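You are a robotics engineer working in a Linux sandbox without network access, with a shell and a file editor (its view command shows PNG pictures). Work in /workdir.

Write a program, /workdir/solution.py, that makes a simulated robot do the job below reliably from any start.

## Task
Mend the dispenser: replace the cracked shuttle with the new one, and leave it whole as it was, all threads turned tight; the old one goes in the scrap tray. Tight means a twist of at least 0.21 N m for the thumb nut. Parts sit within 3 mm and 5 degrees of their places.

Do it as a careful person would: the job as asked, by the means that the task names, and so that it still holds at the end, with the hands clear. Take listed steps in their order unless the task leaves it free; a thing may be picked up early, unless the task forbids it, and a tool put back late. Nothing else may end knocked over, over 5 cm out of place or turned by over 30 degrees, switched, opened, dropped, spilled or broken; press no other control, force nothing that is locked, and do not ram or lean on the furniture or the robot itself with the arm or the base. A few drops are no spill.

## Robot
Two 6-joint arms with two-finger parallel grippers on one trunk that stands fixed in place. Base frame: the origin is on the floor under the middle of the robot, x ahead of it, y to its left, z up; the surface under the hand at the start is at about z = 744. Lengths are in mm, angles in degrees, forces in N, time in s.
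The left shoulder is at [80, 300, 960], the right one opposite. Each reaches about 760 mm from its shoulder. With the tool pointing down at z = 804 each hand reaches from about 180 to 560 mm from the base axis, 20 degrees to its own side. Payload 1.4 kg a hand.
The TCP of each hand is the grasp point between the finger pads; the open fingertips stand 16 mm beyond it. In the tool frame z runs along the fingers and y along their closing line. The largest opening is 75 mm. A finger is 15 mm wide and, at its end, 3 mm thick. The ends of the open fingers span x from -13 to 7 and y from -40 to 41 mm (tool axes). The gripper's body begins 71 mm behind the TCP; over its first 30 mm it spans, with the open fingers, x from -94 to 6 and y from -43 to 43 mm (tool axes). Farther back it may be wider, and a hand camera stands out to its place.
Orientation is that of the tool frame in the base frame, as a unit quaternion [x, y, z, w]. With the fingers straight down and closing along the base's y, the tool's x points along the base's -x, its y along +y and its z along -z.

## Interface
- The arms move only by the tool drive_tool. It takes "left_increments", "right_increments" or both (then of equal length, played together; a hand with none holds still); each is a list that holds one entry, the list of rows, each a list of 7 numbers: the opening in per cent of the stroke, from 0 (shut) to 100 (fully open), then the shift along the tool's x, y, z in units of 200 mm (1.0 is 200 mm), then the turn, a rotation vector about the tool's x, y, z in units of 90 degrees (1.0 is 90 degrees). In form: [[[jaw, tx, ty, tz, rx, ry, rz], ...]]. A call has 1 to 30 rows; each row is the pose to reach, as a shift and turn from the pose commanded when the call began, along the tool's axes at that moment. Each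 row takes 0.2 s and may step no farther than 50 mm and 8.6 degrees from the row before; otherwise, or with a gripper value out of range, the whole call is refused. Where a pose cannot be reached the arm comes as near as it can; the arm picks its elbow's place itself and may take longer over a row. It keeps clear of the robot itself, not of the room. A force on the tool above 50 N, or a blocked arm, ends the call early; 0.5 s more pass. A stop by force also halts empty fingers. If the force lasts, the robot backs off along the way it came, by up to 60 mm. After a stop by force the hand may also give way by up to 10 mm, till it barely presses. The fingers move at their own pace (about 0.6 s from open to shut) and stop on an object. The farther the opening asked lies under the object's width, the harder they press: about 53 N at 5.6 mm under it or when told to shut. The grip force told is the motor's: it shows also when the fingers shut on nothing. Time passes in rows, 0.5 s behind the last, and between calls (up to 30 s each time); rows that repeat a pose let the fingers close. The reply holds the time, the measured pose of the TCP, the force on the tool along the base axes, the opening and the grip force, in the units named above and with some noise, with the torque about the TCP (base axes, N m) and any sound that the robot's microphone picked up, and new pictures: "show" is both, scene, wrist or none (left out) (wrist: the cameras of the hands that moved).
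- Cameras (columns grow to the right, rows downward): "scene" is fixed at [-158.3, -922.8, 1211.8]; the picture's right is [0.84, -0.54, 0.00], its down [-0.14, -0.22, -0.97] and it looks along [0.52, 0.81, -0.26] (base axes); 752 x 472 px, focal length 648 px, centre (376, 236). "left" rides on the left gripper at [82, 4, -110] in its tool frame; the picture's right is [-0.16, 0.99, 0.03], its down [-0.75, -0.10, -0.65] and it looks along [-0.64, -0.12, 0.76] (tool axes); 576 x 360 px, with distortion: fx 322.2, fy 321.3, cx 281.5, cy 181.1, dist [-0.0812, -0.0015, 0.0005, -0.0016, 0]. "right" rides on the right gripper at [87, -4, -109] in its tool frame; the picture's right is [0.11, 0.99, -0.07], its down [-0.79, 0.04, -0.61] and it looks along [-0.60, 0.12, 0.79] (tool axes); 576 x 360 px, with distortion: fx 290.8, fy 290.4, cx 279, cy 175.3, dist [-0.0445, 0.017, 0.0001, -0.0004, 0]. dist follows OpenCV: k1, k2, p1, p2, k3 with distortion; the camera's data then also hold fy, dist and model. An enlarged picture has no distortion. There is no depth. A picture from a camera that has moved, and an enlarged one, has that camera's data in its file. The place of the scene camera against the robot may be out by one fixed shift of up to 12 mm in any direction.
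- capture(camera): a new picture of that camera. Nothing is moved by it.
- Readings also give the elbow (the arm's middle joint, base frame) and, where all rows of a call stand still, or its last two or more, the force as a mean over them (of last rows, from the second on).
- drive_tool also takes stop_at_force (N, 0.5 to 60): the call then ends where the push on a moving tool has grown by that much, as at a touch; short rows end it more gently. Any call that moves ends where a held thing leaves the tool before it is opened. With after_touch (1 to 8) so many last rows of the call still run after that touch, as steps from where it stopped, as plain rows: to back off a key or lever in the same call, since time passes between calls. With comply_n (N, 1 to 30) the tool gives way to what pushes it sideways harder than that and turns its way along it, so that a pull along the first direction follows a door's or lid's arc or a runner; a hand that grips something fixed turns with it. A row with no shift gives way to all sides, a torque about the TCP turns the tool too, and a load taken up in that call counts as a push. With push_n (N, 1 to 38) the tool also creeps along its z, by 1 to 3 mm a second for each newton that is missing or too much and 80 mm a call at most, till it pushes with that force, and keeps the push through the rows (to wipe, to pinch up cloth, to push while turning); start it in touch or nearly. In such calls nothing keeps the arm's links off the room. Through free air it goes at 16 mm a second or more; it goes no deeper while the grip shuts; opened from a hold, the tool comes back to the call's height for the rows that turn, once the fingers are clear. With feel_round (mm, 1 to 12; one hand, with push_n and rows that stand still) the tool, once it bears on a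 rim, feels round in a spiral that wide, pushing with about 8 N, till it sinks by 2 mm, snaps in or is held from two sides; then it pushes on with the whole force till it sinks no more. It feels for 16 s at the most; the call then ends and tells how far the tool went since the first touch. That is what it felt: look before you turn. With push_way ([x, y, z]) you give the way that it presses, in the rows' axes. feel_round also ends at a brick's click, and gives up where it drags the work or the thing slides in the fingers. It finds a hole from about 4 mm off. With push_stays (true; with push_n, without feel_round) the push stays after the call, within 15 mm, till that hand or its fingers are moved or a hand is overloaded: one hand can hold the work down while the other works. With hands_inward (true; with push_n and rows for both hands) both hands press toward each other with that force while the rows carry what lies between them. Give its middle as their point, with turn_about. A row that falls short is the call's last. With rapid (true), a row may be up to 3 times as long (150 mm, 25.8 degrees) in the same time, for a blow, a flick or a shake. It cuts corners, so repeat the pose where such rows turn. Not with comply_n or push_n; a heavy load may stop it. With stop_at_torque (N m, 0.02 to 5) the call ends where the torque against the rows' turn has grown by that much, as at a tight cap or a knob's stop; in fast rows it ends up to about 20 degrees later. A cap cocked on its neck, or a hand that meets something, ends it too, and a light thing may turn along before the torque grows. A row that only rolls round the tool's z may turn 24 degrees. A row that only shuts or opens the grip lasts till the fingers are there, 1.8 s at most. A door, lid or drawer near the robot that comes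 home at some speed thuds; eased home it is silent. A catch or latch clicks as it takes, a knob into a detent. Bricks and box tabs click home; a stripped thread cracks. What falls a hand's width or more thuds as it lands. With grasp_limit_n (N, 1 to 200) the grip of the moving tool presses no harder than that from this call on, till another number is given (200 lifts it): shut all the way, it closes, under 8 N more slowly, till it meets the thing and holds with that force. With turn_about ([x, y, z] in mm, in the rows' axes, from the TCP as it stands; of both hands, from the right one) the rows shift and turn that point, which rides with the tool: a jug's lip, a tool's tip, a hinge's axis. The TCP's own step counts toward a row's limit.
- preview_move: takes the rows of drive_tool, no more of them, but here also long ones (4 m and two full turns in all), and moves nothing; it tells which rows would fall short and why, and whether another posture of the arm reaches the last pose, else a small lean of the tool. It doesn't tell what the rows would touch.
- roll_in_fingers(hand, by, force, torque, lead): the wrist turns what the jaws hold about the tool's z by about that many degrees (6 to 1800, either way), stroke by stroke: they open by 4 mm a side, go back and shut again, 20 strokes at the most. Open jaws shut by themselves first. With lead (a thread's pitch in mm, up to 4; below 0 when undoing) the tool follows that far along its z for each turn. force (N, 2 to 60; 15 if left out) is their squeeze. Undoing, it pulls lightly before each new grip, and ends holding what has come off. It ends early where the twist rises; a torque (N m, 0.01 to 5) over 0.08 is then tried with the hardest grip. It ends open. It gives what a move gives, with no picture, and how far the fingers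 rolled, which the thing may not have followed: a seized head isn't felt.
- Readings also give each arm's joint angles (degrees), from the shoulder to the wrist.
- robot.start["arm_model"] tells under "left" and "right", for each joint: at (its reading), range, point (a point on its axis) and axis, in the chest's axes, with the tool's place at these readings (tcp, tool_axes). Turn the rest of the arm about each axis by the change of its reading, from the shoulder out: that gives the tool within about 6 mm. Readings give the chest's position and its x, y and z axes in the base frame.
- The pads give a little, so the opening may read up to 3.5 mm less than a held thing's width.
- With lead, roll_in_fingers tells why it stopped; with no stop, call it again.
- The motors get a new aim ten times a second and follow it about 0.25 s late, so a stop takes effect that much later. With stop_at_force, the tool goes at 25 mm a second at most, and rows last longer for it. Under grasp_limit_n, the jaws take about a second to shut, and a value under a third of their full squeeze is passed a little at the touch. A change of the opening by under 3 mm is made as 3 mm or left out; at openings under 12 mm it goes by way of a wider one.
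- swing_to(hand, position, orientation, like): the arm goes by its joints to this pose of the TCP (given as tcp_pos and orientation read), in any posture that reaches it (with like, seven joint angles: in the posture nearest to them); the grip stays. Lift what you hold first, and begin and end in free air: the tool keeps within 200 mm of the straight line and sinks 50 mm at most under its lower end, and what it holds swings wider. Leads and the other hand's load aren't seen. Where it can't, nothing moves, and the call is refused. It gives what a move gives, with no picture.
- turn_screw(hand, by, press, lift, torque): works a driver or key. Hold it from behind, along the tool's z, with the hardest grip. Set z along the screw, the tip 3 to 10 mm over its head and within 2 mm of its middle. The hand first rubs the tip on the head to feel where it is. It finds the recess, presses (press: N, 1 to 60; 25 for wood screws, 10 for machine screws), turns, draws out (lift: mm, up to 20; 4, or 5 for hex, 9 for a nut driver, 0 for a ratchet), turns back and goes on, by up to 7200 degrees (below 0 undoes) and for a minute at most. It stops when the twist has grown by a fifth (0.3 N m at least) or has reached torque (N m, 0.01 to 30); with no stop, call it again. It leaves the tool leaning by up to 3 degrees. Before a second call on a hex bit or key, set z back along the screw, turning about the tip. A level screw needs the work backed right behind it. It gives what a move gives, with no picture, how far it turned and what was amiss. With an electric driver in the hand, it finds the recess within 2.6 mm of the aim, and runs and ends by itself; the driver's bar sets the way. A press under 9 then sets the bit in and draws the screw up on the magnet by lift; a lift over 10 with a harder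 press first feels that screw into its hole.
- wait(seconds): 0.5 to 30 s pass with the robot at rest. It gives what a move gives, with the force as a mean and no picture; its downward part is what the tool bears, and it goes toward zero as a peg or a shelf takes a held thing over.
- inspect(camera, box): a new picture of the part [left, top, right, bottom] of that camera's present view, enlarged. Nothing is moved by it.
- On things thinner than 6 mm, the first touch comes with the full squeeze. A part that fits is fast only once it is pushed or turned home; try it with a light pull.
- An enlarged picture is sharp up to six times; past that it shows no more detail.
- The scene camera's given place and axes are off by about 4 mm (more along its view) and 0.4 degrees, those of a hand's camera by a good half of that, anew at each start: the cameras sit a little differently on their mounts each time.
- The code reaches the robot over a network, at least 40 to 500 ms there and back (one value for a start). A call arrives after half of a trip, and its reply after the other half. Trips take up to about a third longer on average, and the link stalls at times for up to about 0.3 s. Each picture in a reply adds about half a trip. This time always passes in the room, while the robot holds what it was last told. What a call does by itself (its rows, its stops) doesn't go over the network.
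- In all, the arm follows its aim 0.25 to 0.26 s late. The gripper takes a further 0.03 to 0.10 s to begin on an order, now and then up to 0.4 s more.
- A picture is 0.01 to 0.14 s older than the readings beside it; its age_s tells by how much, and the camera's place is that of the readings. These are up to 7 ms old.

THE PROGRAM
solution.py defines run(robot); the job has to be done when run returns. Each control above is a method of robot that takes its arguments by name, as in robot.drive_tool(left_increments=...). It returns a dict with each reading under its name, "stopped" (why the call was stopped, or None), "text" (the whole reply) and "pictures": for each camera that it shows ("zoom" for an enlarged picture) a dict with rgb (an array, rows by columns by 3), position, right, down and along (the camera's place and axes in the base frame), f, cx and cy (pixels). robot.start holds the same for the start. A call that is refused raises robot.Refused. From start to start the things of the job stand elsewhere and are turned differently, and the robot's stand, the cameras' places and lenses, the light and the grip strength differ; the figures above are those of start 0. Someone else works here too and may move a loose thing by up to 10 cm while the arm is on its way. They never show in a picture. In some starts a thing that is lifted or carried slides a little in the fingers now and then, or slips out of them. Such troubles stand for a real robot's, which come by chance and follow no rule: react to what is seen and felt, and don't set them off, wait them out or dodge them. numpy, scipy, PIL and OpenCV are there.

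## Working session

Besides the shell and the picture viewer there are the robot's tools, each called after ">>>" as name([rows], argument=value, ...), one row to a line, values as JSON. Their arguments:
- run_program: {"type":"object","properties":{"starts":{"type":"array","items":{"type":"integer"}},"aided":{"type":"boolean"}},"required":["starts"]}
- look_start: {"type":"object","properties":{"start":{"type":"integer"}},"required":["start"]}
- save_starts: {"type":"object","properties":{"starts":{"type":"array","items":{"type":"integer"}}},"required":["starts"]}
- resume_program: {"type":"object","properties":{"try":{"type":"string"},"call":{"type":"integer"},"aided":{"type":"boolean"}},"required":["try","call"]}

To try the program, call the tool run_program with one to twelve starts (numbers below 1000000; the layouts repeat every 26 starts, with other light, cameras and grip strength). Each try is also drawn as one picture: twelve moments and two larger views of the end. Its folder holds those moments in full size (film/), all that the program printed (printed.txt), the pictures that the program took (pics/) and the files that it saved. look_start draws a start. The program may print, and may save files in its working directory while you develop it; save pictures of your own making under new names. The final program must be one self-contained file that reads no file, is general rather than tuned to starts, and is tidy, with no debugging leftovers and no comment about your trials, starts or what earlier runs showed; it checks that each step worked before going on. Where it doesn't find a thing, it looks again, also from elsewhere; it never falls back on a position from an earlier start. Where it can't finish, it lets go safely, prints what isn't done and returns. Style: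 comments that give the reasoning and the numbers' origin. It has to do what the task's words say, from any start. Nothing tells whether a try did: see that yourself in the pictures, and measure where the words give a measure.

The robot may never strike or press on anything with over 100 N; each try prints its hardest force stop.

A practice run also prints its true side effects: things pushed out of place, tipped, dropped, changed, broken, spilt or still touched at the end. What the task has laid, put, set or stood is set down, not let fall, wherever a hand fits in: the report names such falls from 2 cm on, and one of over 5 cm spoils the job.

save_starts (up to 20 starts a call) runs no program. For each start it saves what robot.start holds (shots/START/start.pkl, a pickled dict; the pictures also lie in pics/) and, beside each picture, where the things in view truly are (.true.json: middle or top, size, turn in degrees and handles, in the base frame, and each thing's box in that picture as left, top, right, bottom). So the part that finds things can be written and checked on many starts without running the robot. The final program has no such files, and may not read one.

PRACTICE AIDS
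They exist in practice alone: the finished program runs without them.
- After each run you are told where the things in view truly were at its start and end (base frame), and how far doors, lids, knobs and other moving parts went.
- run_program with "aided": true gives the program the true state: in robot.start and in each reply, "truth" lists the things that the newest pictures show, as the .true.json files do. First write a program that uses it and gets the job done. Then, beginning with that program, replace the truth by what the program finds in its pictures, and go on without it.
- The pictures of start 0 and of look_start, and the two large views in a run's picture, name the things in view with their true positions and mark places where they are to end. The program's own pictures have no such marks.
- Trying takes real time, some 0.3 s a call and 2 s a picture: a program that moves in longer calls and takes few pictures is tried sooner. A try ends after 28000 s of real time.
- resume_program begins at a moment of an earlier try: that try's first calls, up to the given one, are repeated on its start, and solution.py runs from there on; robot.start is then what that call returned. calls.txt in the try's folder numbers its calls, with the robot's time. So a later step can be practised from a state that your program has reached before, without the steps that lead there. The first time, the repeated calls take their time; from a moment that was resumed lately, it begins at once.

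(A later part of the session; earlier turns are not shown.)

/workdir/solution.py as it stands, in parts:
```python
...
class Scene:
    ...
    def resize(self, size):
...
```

>>> run_program(starts=[324,325,326,327,328,329,330,331,332,333,334,335])

```text
start 324: the program ran to its end; ended at 1163 s after 434 calls; force stops 0; side effects: none; picture: runs/051_start324/film.png
truly, at the start (base frame, mm): dispenser base middle [405.0, 291.0, 811.0], turned -101.0 degrees; shuttle middle [353.0, 110.0, 748.0], turned 133.0 degrees; guide plate middle [410.0, 290.0, 800.0], turned -101.0 degrees; pink hopper cone middle [410.0, 290.0, 809.0], turned -101.0 degrees; hopper tube middle [410.0, 290.0, 837.0], turned -101.0 degrees; top plate middle [410.0, 290.0, 880.0], turned -101.0 degrees; thumb nut middle [420.0, 336.0, 885.0], turned -101.0 degrees; thumb nut middle [401.0, 244.0, 885.0], turned -101.0 degrees; cracked shuttle middle [413.0, 289.0, 795.0], turned -101.0 degrees; scrap tray top [399.0, -139.0, 738.0], turned -106.0 degrees; scrap tray middle [399.0, -139.0, 750.0], turned -106.0 degrees; folded pink t-shirt middle [331.0, -562.0, 764.0], turned -91.0 degrees; folded pink t-shirt middle [335.0, -569.0, 744.0], turned -94.0 degrees; kit leaflet middle [657.0, -464.0, 872.0], turned 94.0 degrees; dispenser leaflet middle [676.0, 8.0, 872.0], turned -92.0 degrees
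truly, at the end (base frame, mm): dispenser base middle [410.0, 287.0, 811.0], turned -105.0 degrees; shuttle middle [418.0, 285.0, 795.0], turned -104.0 degrees; guide plate middle [415.0, 285.0, 800.0], turned -105.0 degrees; pink hopper cone middle [415.0, 285.0, 809.0], turned -105.0 degrees; hopper tube middle [415.0, 285.0, 837.0], turned -105.0 degrees; top plate middle [415.0, 286.0, 880.0], turned -104.0 degrees; thumb nut middle [427.0, 332.0, 885.0], turned -9.0 degrees; thumb nut middle [403.0, 240.0, 885.0], turned -24.0 degrees; cracked shuttle middle [402.0, -137.0, 752.0], turned -109.0 degrees; scrap tray top [399.0, -139.0, 738.0], turned -106.0 degrees; folded pink t-shirt middle [331.0, -562.0, 764.0], turned -91.0 degrees; folded pink t-shirt middle [335.0, -569.0, 744.0], turned -94.0 degrees; scrap tray middle [399.0, -139.0, 750.0], turned -106.0 degrees
Done: the new shuttle is in, both nuts are tight, and the cracked shuttle lies in the scrap tray.

start 325: the program ran to its end; ended at 1218 s after 436 calls; force stops 0; side effects: none; picture: runs/051_start325/film.png
truly, at the start (base frame, mm): dispenser base middle [465.0, 57.0, 833.0], turned -35.0 degrees; shuttle middle [626.0, -78.0, 765.0], turned 130.0 degrees; guide plate middle [468.0, 61.0, 821.0], turned -35.0 degrees; pink hopper cone middle [468.0, 61.0, 831.0], turned -35.0 degrees; hopper tube middle [468.0, 61.0, 861.0], turned -35.0 degrees; top plate middle [468.0, 61.0, 906.0], turned -35.0 degrees; thumb nut middle [426.0, 90.0, 912.0], turned -35.0 degrees; thumb nut middle [509.0, 33.0, 912.0], turned -35.0 degrees; cracked shuttle middle [469.0, 64.0, 816.0], turned -35.0 degrees; scrap tray top [712.0, -135.0, 754.0], turned -41.0 degrees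; spinner leaflet middle [532.0, 503.0, 888.0], turned 130.0 degrees; scrap tray middle [712.0, -135.0, 764.0], turned -41.0 degrees; dispenser leaflet middle [812.0, 163.0, 888.0], turned -50.0 degrees
truly, at the end (base frame, mm): dispenser base middle [458.0, 58.0, 833.0], turned -36.0 degrees; shuttle middle [463.0, 66.0, 816.0], turned -36.0 degrees; guide plate middle [461.0, 63.0, 821.0], turned -35.0 degrees; pink hopper cone middle [462.0, 63.0, 831.0], turned -35.0 degrees; hopper tube middle [462.0, 63.0, 861.0], turned -37.0 degrees; top plate middle [461.0, 63.0, 906.0], turned -36.0 degrees; thumb nut middle [420.0, 92.0, 912.0], turned 13.0 degrees; thumb nut middle [502.0, 33.0, 912.0], turned -64.0 degrees; cracked shuttle middle [705.0, -143.0, 769.0], turned -54.0 degrees; scrap tray top [712.0, -135.0, 754.0], turned -41.0 degrees; spinner leaflet middle [532.0, 503.0, 888.0], turned 130.0 degrees
Done: the new shuttle is in, both nuts are tight, and the cracked shuttle lies in the scrap tray.

start 326: the program ran to its end; ended at 1041 s after 444 calls; force stops 0; side effects: none; picture: runs/051_start326/film.png
truly, at the start (base frame, mm): dispenser base middle [457.0, 240.0, 825.0], turned -174.0 degrees; shuttle middle [416.0, 52.0, 757.0], turned 97.0 degrees; guide plate middle [458.0, 234.0, 814.0], turned -174.0 degrees; pink hopper cone middle [458.0, 234.0, 823.0], turned -174.0 degrees; hopper tube middle [458.0, 234.0, 853.0], turned -174.0 degrees; top plate middle [458.0, 234.0, 899.0], turned -174.0 degrees; thumb nut middle [509.0, 240.0, 905.0], turned -174.0 degrees; thumb nut middle [407.0, 228.0, 905.0], turned -174.0 degrees; cracked shuttle middle [458.0, 231.0, 808.0], turned -174.0 degrees;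 scrap tray top [458.0, -101.0, 745.0], turned -110.0 degrees; folded pink t-shirt middle [364.0, -532.0, 771.0], turned -94.0 degrees; folded pink t-shirt middle [367.0, -539.0, 751.0], turned -96.0 degrees; scrap tray middle [458.0, -101.0, 756.0], turned -110.0 degrees; kit leaflet middle [648.0, -426.0, 875.0], turned 130.0 degrees
truly, at the end (base frame, mm): dispenser base middle [457.0, 240.0, 825.0], turned -174.0 degrees; shuttle middle [457.0, 231.0, 808.0], turned -174.0 degrees; guide plate middle [457.0, 234.0, 813.0], turned -174.0 degrees; pink hopper cone middle [457.0, 234.0, 823.0], turned -173.0 degrees; hopper tube middle [457.0, 234.0, 853.0], turned -174.0 degrees; top plate middle [457.0, 234.0, 899.0], turned -174.0 degrees; thumb nut middle [508.0, 240.0, 905.0], turned -176.0 degrees; thumb nut middle [407.0, 229.0, 905.0], turned -172.0 degrees; cracked shuttle middle [456.0, -102.0, 760.0], turned -110.0 degrees; scrap tray top [458.0, -101.0, 745.0], turned -110.0 degrees; folded pink t-shirt middle [364.0, -532.0, 771.0], turned -94.0 degrees; folded pink t-shirt middle [367.0, -539.0, 751.0], turned -96.0 degrees; scrap tray middle [458.0, -101.0, 756.0], turned -110.0 degrees; kit leaflet middle [648.0, -426.0, 875.0], turned 130.0 degrees
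Done: the new shuttle is in, both nuts are tight, and the cracked shuttle lies in the scrap tray.

start 327: the program ran to its end; ended at 951 s after 428 calls; force stops 0; side effects: none; picture: runs/051_start327/film.png
truly, at the start (base frame, mm): dispenser base middle [405.0, 115.0, 826.0], turned -54.0 degrees; shuttle middle [506.0, -22.0, 762.0], turned -46.0 degrees; guide plate middle [409.0, 119.0, 815.0], turned -54.0 degrees; pink hopper cone middle [409.0, 119.0, 824.0], turned -54.0 degrees; hopper tube middle [409.0, 119.0, 852.0], turned -54.0 degrees; top plate middle [409.0, 119.0, 895.0], turned -54.0 degrees; thumb nut middle [381.0, 157.0, 900.0], turned -54.0 degrees; thumb nut middle [437.0, 80.0, 900.0], turned -54.0 degrees; cracked shuttle middle [411.0, 120.0, 810.0], turned -54.0 degrees; scrap tray top [649.0, -70.0, 752.0], turned -53.0 degrees; spinner leaflet middle [425.0, 547.0, 886.0], turned 135.0 degrees; dispenser leaflet middle [732.0, 232.0, 886.0], turned -45.0 degrees; scrap tray middle [649.0, -70.0, 763.0], turned -53.0 degrees; price sign middle [536.0, 658.0, 779.0], turned 123.0 degrees
truly, at the end (base frame, mm): dispenser base middle [403.0, 124.0, 826.0], turned -49.0 degrees; shuttle middle [410.0, 130.0, 810.0], turned -48.0 degrees; guide plate middle [408.0, 127.0, 815.0], turned -49.0 degrees; pink hopper cone middle [408.0, 128.0, 824.0], turned -48.0 degrees; hopper tube middle [407.0, 128.0, 852.0], turned -49.0 degrees; top plate middle [407.0, 128.0, 895.0], turned -50.0 degrees; thumb nut middle [376.0, 163.0, 900.0], turned -20.0 degrees; thumb nut middle [438.0, 92.0, 900.0], turned -18.0 degrees; cracked shuttle middle [657.0, -80.0, 766.0], turned -53.0 degrees; scrap tray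 top [649.0, -70.0, 752.0], turned -53.0 degrees; spinner leaflet middle [425.0, 547.0, 886.0], turned 135.0 degrees
Done: the new shuttle is in, both nuts are tight, and the cracked shuttle lies in the scrap tray.

start 328: the program ran to its end; ended at 1045 s after 458 calls; force stops 0; side effects: none; picture: runs/051_start328/film.png
truly, at the start (base frame, mm): dispenser base middle [522.0, 196.0, 818.0], turned -61.0 degrees; shuttle middle [469.0, -54.0, 751.0], turned 78.0 degrees; guide plate middle [527.0, 198.0, 807.0], turned -61.0 degrees; pink hopper cone middle [527.0, 198.0, 817.0], turned -61.0 degrees; hopper tube middle [527.0, 198.0, 846.0], turned -61.0 degrees; top plate middle [527.0, 198.0, 891.0], turned -61.0 degrees; thumb nut middle [502.0, 242.0, 897.0], turned -61.0 degrees; thumb nut middle [551.0, 154.0, 897.0], turned -61.0 degrees; cracked shuttle middle [529.0, 200.0, 801.0], turned -61.0 degrees; scrap tray top [532.0, -173.0, 740.0], turned -77.0 degrees; scrap tray middle [532.0, -173.0, 751.0], turned -77.0 degrees; folded pink t-shirt middle [546.0, -582.0, 766.0], turned -83.0 degrees; folded pink t-shirt middle [551.0, -588.0, 746.0], turned -86.0 degrees; spinner leaflet middle [769.0, 468.0, 868.0], turned 96.0 degrees
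truly, at the end (base frame, mm): dispenser base middle [518.0, 195.0, 818.0], turned -62.0 degrees; shuttle middle [526.0, 199.0, 801.0], turned -61.0 degrees; guide plate middle [523.0, 198.0, 807.0], turned -62.0 degrees; pink hopper cone middle [523.0, 198.0, 817.0], turned -62.0 degrees; hopper tube middle [523.0, 198.0, 846.0], turned -62.0 degrees; top plate middle [522.0, 198.0, 891.0], turned -62.0 degrees; thumb nut middle [499.0, 242.0, 897.0], turned -76.0 degrees; thumb nut middle [546.0, 153.0, 897.0], turned -35.0 degrees; cracked shuttle middle [527.0, -162.0, 755.0], turned -77.0 degrees; scrap tray top [532.0, -173.0, 740.0], turned -77.0 degrees; folded pink t-shirt middle [546.0, -582.0, 766.0], turned -83.0 degrees
Done: the new shuttle is in, both nuts are tight, and the cracked shuttle lies in the scrap tray.

start 329: the program ran to its end; ended at 999 s after 438 calls; force stops 0; side effects: none; picture: runs/051_start329/film.png
truly, at the start (base frame, mm): dispenser base middle [434.0, 78.0, 824.0], turned -106.0 degrees; shuttle middle [532.0, -74.0, 752.0], turned -75.0 degrees; guide plate middle [440.0, 76.0, 812.0], turned -106.0 degrees; pink hopper cone middle [440.0, 76.0, 822.0], turned -106.0 degrees; hopper tube middle [440.0, 76.0, 853.0], turned -106.0 degrees; top plate middle [440.0, 76.0, 901.0], turned -106.0 degrees; thumb nut middle [454.0, 128.0, 907.0], turned -106.0 degrees; thumb nut middle [425.0, 25.0, 907.0], turned -106.0 degrees; cracked shuttle middle [443.0, 75.0, 805.0], turned -106.0 degrees; scrap tray top [642.0, -152.0, 740.0], turned -51.0 degrees; spinner leaflet middle [402.0, 483.0, 872.0], turned 135.0 degrees; scrap tray middle [642.0, -152.0, 751.0], turned -51.0 degrees; price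 sign middle [520.0, 609.0, 770.0], turned 149.0 degrees; dispenser leaflet middle [710.0, 169.0, 872.0], turned -45.0 degrees
truly, at the end (base frame, mm): dispenser base middle [433.0, 78.0, 824.0], turned -106.0 degrees; shuttle middle [443.0, 76.0, 805.0], turned -106.0 degrees; guide plate middle [439.0, 76.0, 812.0], turned -106.0 degrees; pink hopper cone middle [439.0, 77.0, 822.0], turned -106.0 degrees; hopper tube middle [440.0, 77.0, 853.0], turned -106.0 degrees; top plate middle [439.0, 77.0, 901.0], turned -106.0 degrees; thumb nut middle [453.0, 128.0, 907.0], turned -43.0 degrees; thumb nut middle [424.0, 25.0, 907.0], turned -38.0 degrees; cracked shuttle middle [651.0, -162.0, 756.0], turned 129.0 degrees; scrap tray top [642.0, -152.0, 740.0], turned -51.0 degrees; spinner leaflet middle [402.0, 483.0, 872.0], turned 135.0 degrees; price sign middle [520.0, 609.0, 770.0], turned 149.0 degrees
Done: the new shuttle is in, both nuts are tight, and the cracked shuttle lies in the scrap tray.

start 330: the program ran to its end; ended at 1165 s after 489 calls; force stops 0; side effects: none; picture: runs/051_start330/film.png
truly, at the start (base frame, mm): dispenser base middle [529.0, 231.0, 820.0], turned -165.0 degrees; shuttle middle [567.0, 72.0, 757.0], turned 130.0 degrees; guide plate middle [530.0, 226.0, 809.0], turned -165.0 degrees; pink hopper cone middle [530.0, 226.0, 818.0], turned -165.0 degrees; hopper tube middle [530.0, 226.0, 846.0], turned -165.0 degrees; top plate middle [530.0, 226.0, 887.0], turned -165.0 degrees; thumb nut middle [575.0, 238.0, 893.0], turned -165.0 degrees; thumb nut middle [485.0, 214.0, 893.0], turned -165.0 degrees; cracked shuttle middle [531.0, 223.0, 804.0], turned -165.0 degrees; scrap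 tray top [516.0, -92.0, 748.0], turned -127.0 degrees; scrap tray middle [516.0, -92.0, 759.0], turned -127.0 degrees; folded pink t-shirt middle [503.0, -608.0, 773.0], turned -86.0 degrees; folded pink t-shirt middle [508.0, -615.0, 753.0], turned -89.0 degrees
truly, at the end (base frame, mm): dispenser base middle [528.0, 232.0, 820.0], turned -164.0 degrees; shuttle middle [531.0, 224.0, 804.0], turned -164.0 degrees; guide plate middle [529.0, 227.0, 809.0], turned -164.0 degrees; pink hopper cone middle [530.0, 227.0, 818.0], turned -164.0 degrees; hopper tube middle [530.0, 227.0, 846.0], turned -163.0 degrees; top plate middle [530.0, 227.0, 887.0], turned -164.0 degrees; thumb nut middle [574.0, 240.0, 893.0], turned -145.0 degrees; thumb nut middle [485.0, 214.0, 893.0], turned -62.0 degrees; cracked shuttle middle [513.0, -101.0, 762.0], turned -127.0 degrees; scrap tray top [516.0, -92.0, 748.0], turned -127.0 degrees; folded pink t-shirt middle [503.0, -608.0, 773.0], turned -86.0 degrees; folded pink t-shirt middle [508.0, -615.0, 753.0], turned -89.0 degrees
Trouble in scrapping the cracked shuttle: the left arm stopped: stopped in row 3 (left hand): the held thing left the tool; the commanded pose is now the measured one.
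Done: the new shuttle is in, both nuts are tight, and the cracked shuttle lies in the scrap tray.

start 331: the program ran to its end; ended at 943 s after 452 calls; force stops 0; side effects: none; picture: runs/051_start331/film.png
truly, at the start (base frame, mm): dispenser base middle [530.0, 145.0, 825.0], turned -85.0 degrees; shuttle middle [562.0, -81.0, 760.0], turned -91.0 degrees; guide plate middle [536.0, 146.0, 814.0], turned -85.0 degrees; pink hopper cone middle [536.0, 146.0, 823.0], turned -85.0 degrees; hopper tube middle [536.0, 146.0, 851.0], turned -85.0 degrees; top plate middle [536.0, 146.0, 894.0], turned -85.0 degrees; thumb nut middle [532.0, 193.0, 900.0], turned -85.0 degrees; thumb nut middle [539.0, 98.0, 900.0], turned -85.0 degrees; cracked shuttle middle [538.0, 146.0, 808.0], turned -85.0 degrees; scrap tray top [550.0, -239.0, 750.0], turned -88.0 degrees; scrap tray middle [550.0, -239.0, 760.0], turned -88.0 degrees; folded pink t-shirt middle [498.0, -658.0, 776.0], turned -88.0 degrees; folded pink t-shirt middle [503.0, -665.0, 756.0], turned -90.0 degrees; spinner leaflet middle [801.0, 372.0, 884.0], turned 91.0 degrees
truly, at the end (base frame, mm): dispenser base middle [521.0, 144.0, 825.0], turned -88.0 degrees; shuttle middle [530.0, 145.0, 808.0], turned -87.0 degrees; guide plate middle [527.0, 145.0, 814.0], turned -88.0 degrees; pink hopper cone middle [527.0, 145.0, 823.0], turned -87.0 degrees; hopper tube middle [527.0, 145.0, 851.0], turned -87.0 degrees; top plate middle [527.0, 145.0, 894.0], turned -88.0 degrees; thumb nut middle [524.0, 193.0, 900.0], turned -24.0 degrees; thumb nut middle [528.0, 97.0, 900.0], turned -20.0 degrees; cracked shuttle middle [548.0, -228.0, 764.0], turned -89.0 degrees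; scrap tray top [550.0, -239.0, 750.0], turned -88.0 degrees; scrap tray middle [550.0, -239.0, 760.0], turned -88.0 degrees; folded pink t-shirt middle [498.0, -658.0, 776.0], turned -88.0 degrees
Done: the new shuttle is in, both nuts are tight, and the cracked shuttle lies in the scrap tray.

start 332: the program ran to its end; ended at 1010 s after 430 calls; force stops 0; side effects: none; picture: runs/051_start332/film.png
truly, at the start (base frame, mm): dispenser base middle [530.0, 122.0, 818.0], turned -93.0 degrees; shuttle middle [487.0, -36.0, 753.0], turned 77.0 degrees; guide plate middle [535.0, 122.0, 807.0], turned -93.0 degrees; pink hopper cone middle [535.0, 122.0, 817.0], turned -93.0 degrees; hopper tube middle [535.0, 122.0, 845.0], turned -93.0 degrees; top plate middle [535.0, 122.0, 889.0], turned -93.0 degrees; thumb nut middle [537.0, 171.0, 895.0], turned -93.0 degrees; thumb nut middle [533.0, 73.0, 895.0], turned -93.0 degrees; cracked shuttle middle [538.0, 122.0, 802.0], turned -93.0 degrees; scrap tray top [476.0, -214.0, 742.0], turned -98.0 degrees; scrap tray middle [476.0, -214.0, 753.0], turned -98.0 degrees; folded pink t-shirt middle [424.0, -636.0, 768.0], turned -91.0 degrees; folded pink t-shirt middle [428.0, -643.0, 748.0], turned -94.0 degrees; spinner leaflet middle [789.0, 373.0, 877.0], turned 88.0 degrees; dispenser leaflet middle [769.0, -66.0, 877.0], turned -92.0 degrees; kit leaflet middle [776.0, -509.0, 877.0], turned 87.0 degrees
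truly, at the end (base frame, mm): dispenser base middle [530.0, 122.0, 818.0], turned -92.0 degrees; shuttle middle [539.0, 123.0, 802.0], turned -92.0 degrees; guide plate middle [536.0, 122.0, 807.0], turned -92.0 degrees; pink hopper cone middle [535.0, 122.0, 816.0], turned -92.0 degrees; hopper tube middle [535.0, 122.0, 845.0], turned -92.0 degrees; top plate middle [534.0, 123.0, 889.0], turned -92.0 degrees; thumb nut middle [537.0, 171.0, 895.0], turned -26.0 degrees; thumb nut middle [533.0, 73.0, 895.0], turned -104.0 degrees; cracked shuttle middle [478.0, -214.0, 757.0], turned -97.0 degrees; scrap tray top [476.0, -214.0, 742.0], turned -98.0 degrees; folded pink t-shirt middle [424.0, -636.0, 768.0], turned -91.0 degrees; scrap tray middle [476.0, -214.0, 753.0], turned -98.0 degrees; folded pink t-shirt middle [428.0, -643.0, 748.0], turned -94.0 degrees
Done: the new shuttle is in, both nuts are tight, and the cracked shuttle lies in the scrap tray.

start 333: the program ran to its end; ended at 934 s after 412 calls; force stops 0; side effects: none; picture: runs/051_start333/film.png
truly, at the start (base frame, mm): dispenser base middle [485.0, 218.0, 835.0], turned -62.0 degrees; shuttle middle [545.0, 45.0, 765.0], turned 80.0 degrees; guide plate middle [490.0, 221.0, 823.0], turned -62.0 degrees; pink hopper cone middle [490.0, 221.0, 833.0], turned -62.0 degrees; hopper tube middle [490.0, 221.0, 863.0], turned -62.0 degrees; top plate middle [490.0, 221.0, 910.0], turned -62.0 degrees; cracked shuttle middle [493.0, 222.0, 817.0], turned -62.0 degrees; scrap tray middle [494.0, -181.0, 764.0], turned -106.0 degrees; folded pink t-shirt middle [472.0, -613.0, 780.0], turned -87.0 degrees; folded pink t-shirt middle [477.0, -620.0, 760.0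], turned -90.0 degrees
truly, at the end (base frame, mm): dispenser base middle [485.0, 219.0, 835.0], turned -64.0 degrees; shuttle middle [493.0, 223.0, 817.0], turned -64.0 degrees; guide plate middle [490.0, 222.0, 823.0], turned -64.0 degrees; pink hopper cone middle [490.0, 222.0, 833.0], turned -64.0 degrees; hopper tube middle [491.0, 222.0, 863.0], turned -64.0 degrees; top plate middle [490.0, 221.0, 910.0], turned -64.0 degrees; thumb nut middle [467.0, 268.0, 916.0], turned -8.0 degrees; thumb nut middle [513.0, 175.0, 916.0], turned 24.0 degrees; cracked shuttle middle [499.0, -171.0, 769.0], turned 74.0 degrees; scrap tray top [494.0, -181.0, 754.0], turned -106.0 degrees; folded pink t-shirt middle [472.0, -613.0, 780.0], turned -87.0 degrees; scrap tray middle [494.0, -181.0, 764.0], turned -106.0 degrees; folded pink t-shirt middle [477.0, -620.0, 760.0], turned -90.0 degrees
Done: the new shuttle is in, both nuts are tight, and the cracked shuttle lies in the scrap tray.

start 334: the program ran to its end; ended at 1079 s after 468 calls; force stops 0; side effects: none; picture: runs/051_start334/film.png
truly, at the start (base frame, mm): dispenser base middle [512.0, 139.0, 826.0], turned -101.0 degrees; shuttle middle [553.0, -23.0, 761.0], turned -136.0 degrees; guide plate middle [517.0, 138.0, 815.0], turned -101.0 degrees; pink hopper cone middle [517.0, 138.0, 824.0], turned -101.0 degrees; hopper tube middle [517.0, 138.0, 853.0], turned -101.0 degrees; top plate middle [517.0, 138.0, 897.0], turned -101.0 degrees; thumb nut middle [526.0, 186.0, 902.0], turned -101.0 degrees; thumb nut middle [508.0, 90.0, 902.0], turned -101.0 degrees; cracked shuttle middle [520.0, 138.0, 809.0], turned -101.0 degrees; scrap tray middle [515.0, -157.0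, 762.0], turned -108.0 degrees; folded pink t-shirt middle [464.0, -583.0, 776.0], turned -90.0 degrees; folded pink t-shirt middle [468.0, -590.0, 756.0], turned -93.0 degrees; kit leaflet middle [781.0, -465.0, 885.0], turned 77.0 degrees
truly, at the end (base frame, mm): dispenser base middle [502.0, 138.0, 826.0], turned -100.0 degrees; shuttle middle [511.0, 137.0, 809.0], turned -100.0 degrees; guide plate middle [508.0, 137.0, 815.0], turned -100.0 degrees; pink hopper cone middle [508.0, 137.0, 824.0], turned -104.0 degrees; hopper tube middle [508.0, 137.0, 853.0], turned -100.0 degrees; top plate middle [507.0, 137.0, 897.0], turned -100.0 degrees; thumb nut middle [516.0, 185.0, 902.0], turned -110.0 degrees; thumb nut middle [499.0, 89.0, 902.0], turned -96.0 degrees; cracked shuttle middle [524.0, -147.0, 765.0], turned -108.0 degrees; scrap tray top [516.0, -157.0, 750.0], turned -108.0 degrees; folded pink t-shirt middle [464.0, -583.0, 776.0], turned -90.0 degrees; folded pink t-shirt middle [468.0, -590.0, 756.0], turned -93.0 degrees; scrap tray middle [516.0, -157.0, 762.0], turned -108.0 degrees
Done: the new shuttle is in, both nuts are tight, and the cracked shuttle lies in the scrap tray.

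start 335: the program ran to its end; ended at 931 s after 449 calls; force stops 0; side effects: none; picture: runs/051_start335/film.png
truly, at the start (base frame, mm): dispenser base middle [470.0, 229.0, 823.0], turned -90.0 degrees; shuttle middle [409.0, -14.0, 760.0], turned 108.0 degrees; guide plate middle [475.0, 229.0, 812.0], turned -90.0 degrees; pink hopper cone middle [475.0, 229.0, 821.0], turned -90.0 degrees; hopper tube middle [475.0, 229.0, 849.0], turned -90.0 degrees; top plate middle [475.0, 229.0, 891.0], turned -90.0 degrees; thumb nut middle [475.0, 276.0, 896.0], turned -90.0 degrees; thumb nut middle [476.0, 182.0, 896.0], turned -90.0 degrees; cracked shuttle middle [478.0, 229.0, 807.0], turned -90.0 degrees; scrap tray top [460.0, -132.0, 750.0], turned -97.0 degrees; scrap tray middle [460.0, -132.0, 760.0], turned -97.0 degrees; folded pink t-shirt middle [424.0, -621.0, 776.0], turned -90.0 degrees; folded pink t-shirt middle [428.0, -628.0, 756.0], turned -93.0 degrees; spinner leaflet middle [772.0, 394.0, 884.0], turned 89.0 degrees; kit leaflet middle [746.0, -544.0, 884.0], turned 75.0 degrees; dispenser leaflet middle [759.0, -46.0, 884.0], turned -91.0 degrees
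truly, at the end (base frame, mm): dispenser base middle [468.0, 231.0, 823.0], turned -90.0 degrees; shuttle middle [477.0, 230.0, 807.0], turned -90.0 degrees; guide plate middle [474.0, 231.0, 812.0], turned -91.0 degrees; pink hopper cone middle [474.0, 231.0, 821.0], turned -91.0 degrees; hopper tube middle [474.0, 231.0, 849.0], turned -91.0 degrees; top plate middle [473.0, 231.0, 891.0], turned -91.0 degrees; thumb nut middle [474.0, 278.0, 896.0], turned 24.0 degrees; thumb nut middle [473.0, 184.0, 896.0], turned 53.0 degrees; cracked shuttle middle [458.0, -127.0, 764.0], turned -96.0 degrees; scrap tray top [460.0, -132.0, 750.0], turned -97.0 degrees; folded pink t-shirt middle [424.0, -621.0, 776.0], turned -90.0 degrees; folded pink t-shirt middle [428.0, -628.0, 756.0], turned -93.0 degrees; scrap tray middle [460.0, -132.0, 760.0], turned -97.0 degrees
Done: the new shuttle is in, both nuts are tight, and the cracked shuttle lies in the scrap tray.
```

```bash
cd /workdir; md5sum solution.py runs/051_start335/solution.py; cat runs/051_start*/printed.txt | sort | uniq -c; grep -n "^import\|^from" solution.py; sed -n 1,32p solution.py; grep -n -i "trial\|start [0-9]\|earlier run\|debug" solution.py; python3 - <<'E'
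import glob,cv2,numpy as np
ims=[]
for d in sorted(glob.glob('runs/051_start*')):
    f=sorted(glob.glob(d+'/pics/*.png'))[-1]
    ims.append(cv2.putText(np.ascontiguousarray(cv2.resize(cv2.imread(f),(480,300))[::-1,::-1]),d[-3:],(5,22),0,0.7,(0,0,255),2))
cv2.imwrite('/tmp/v.png',np.vstack([np.hstack(ims[i:i+4]) for i in (0,4,8)]))
E
```

```text
697f3722ce49ccd16bf6181f9eefc492  solution.py
697f3722ce49ccd16bf6181f9eefc492  runs/051_start335/solution.py
     12 Done: the new shuttle is in, both nuts are tight, and the cracked shuttle lies in the scrap tray.
      1 Trouble in scrapping the cracked shuttle: the left arm stopped: stopped in row 3 (left hand): the held thing left the tool; the commanded pose is now the measured one.
21:import contextlib
22:import functools
23:import itertools
24:import math
26:import cv2
27:import numpy as np
28:from scipy.ndimage import binary_fill_holes, distance_transform_edt, map_coordinates
29:from scipy.optimize import least_squares
30:from scipy.spatial.distance import cdist
31:from scipy.spatial.transform import Rotation
"""Mend the bead dispenser: exchange its cracked shuttle for the new one.

The shuttle runs in a channel under the hopper, and a stop on its nose keeps it there. The hopper stands
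between two plates on two threaded rods and is clamped by two thumb nuts. So the robot

1. finds the things, and turns the dispenser if both hands can't get at it as it stands;
2. unscrews both nuts and parks them on the top plate;
3. raises the hopper along its rods with one hand, draws the cracked shuttle out with the other, lowers the
   hopper again and lays that shuttle in the scrap tray;
4. slides the new shuttle home in the same way;
5. screws the nuts back on, turns the dispenser back, and tightens the nuts by turns.

The arms are soft and are read some millimetres off, while the parts fit to about one. So every close move is
preceded by a picture of the hand's camera, to which the known outlines of the parts are fitted. Each step
checks its result by sight, by the fingers' opening or by the arm's lag, and raises Trouble if it is amiss;
the step is then taken up again from wherever the things are.

Lengths are in mm, angles in degrees and forces in N; poses are in the robot's base frame unless said otherwise.
"""

import contextlib
import functools
import itertools
import math

import cv2
import numpy as np
from scipy.ndimage import binary_fill_holes, distance_transform_edt, map_coordinates
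from scipy.optimize import least_squares
from scipy.spatial.distance import cdist
from scipy.spatial.transform import Rotation
```

View /workdir/runs/051_start330/film.png

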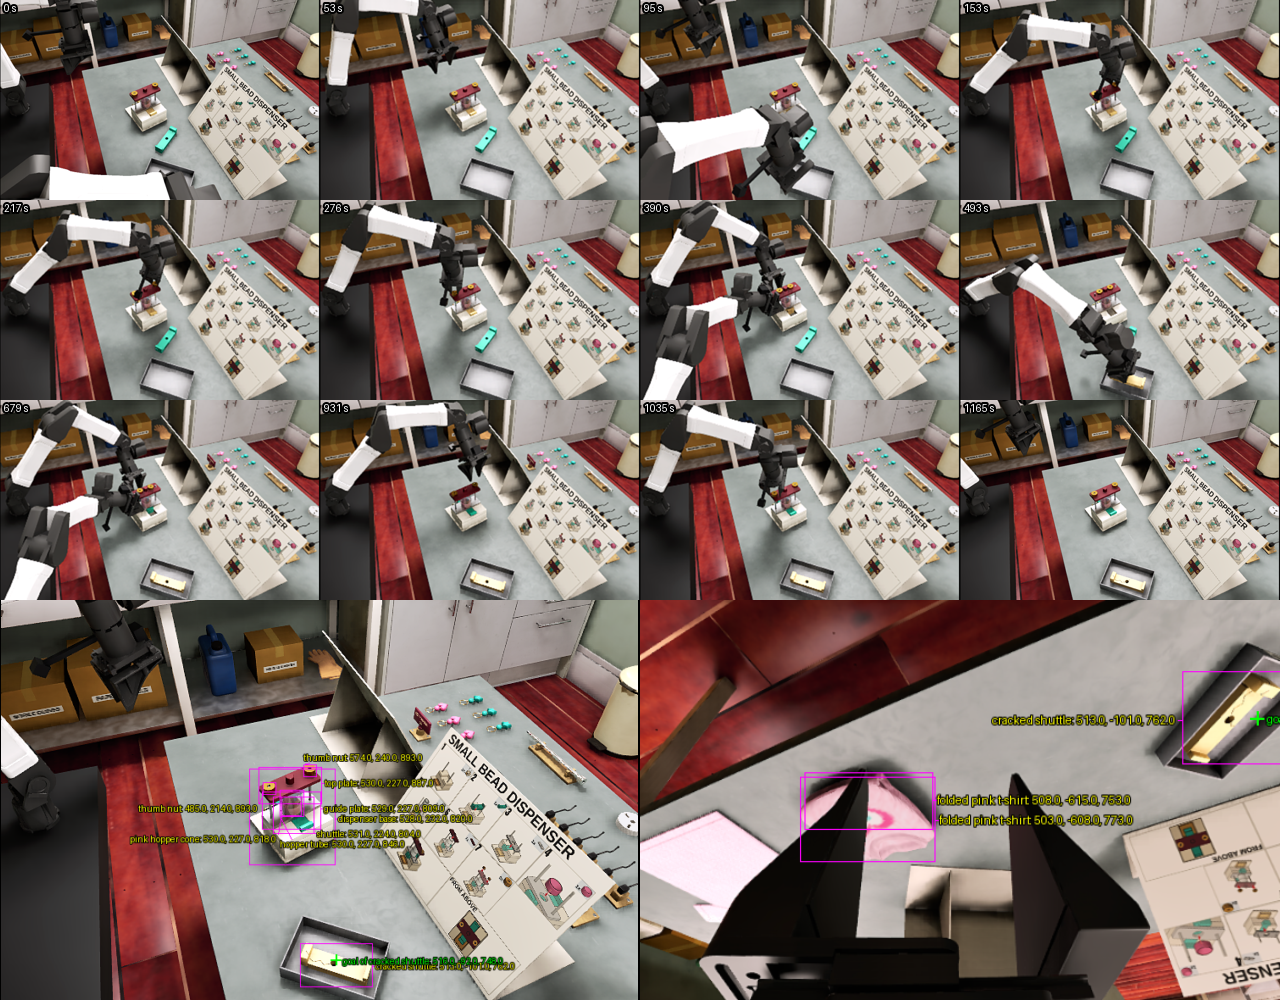

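View /tmp/v.png

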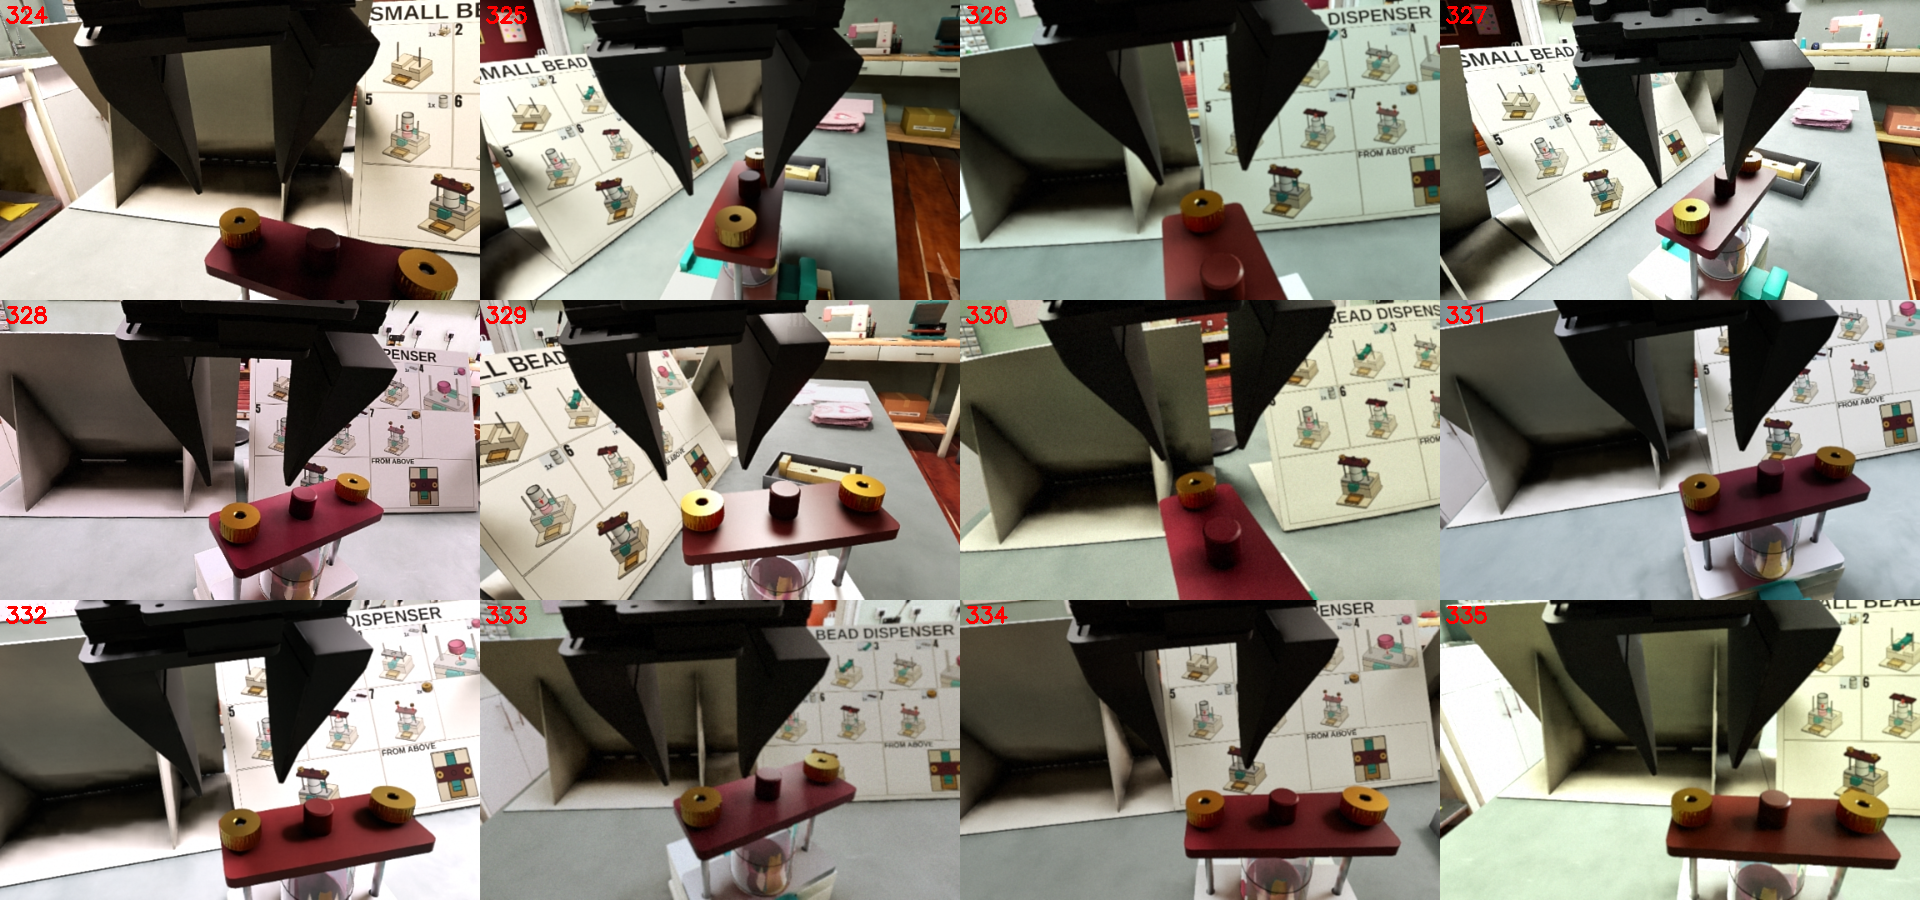

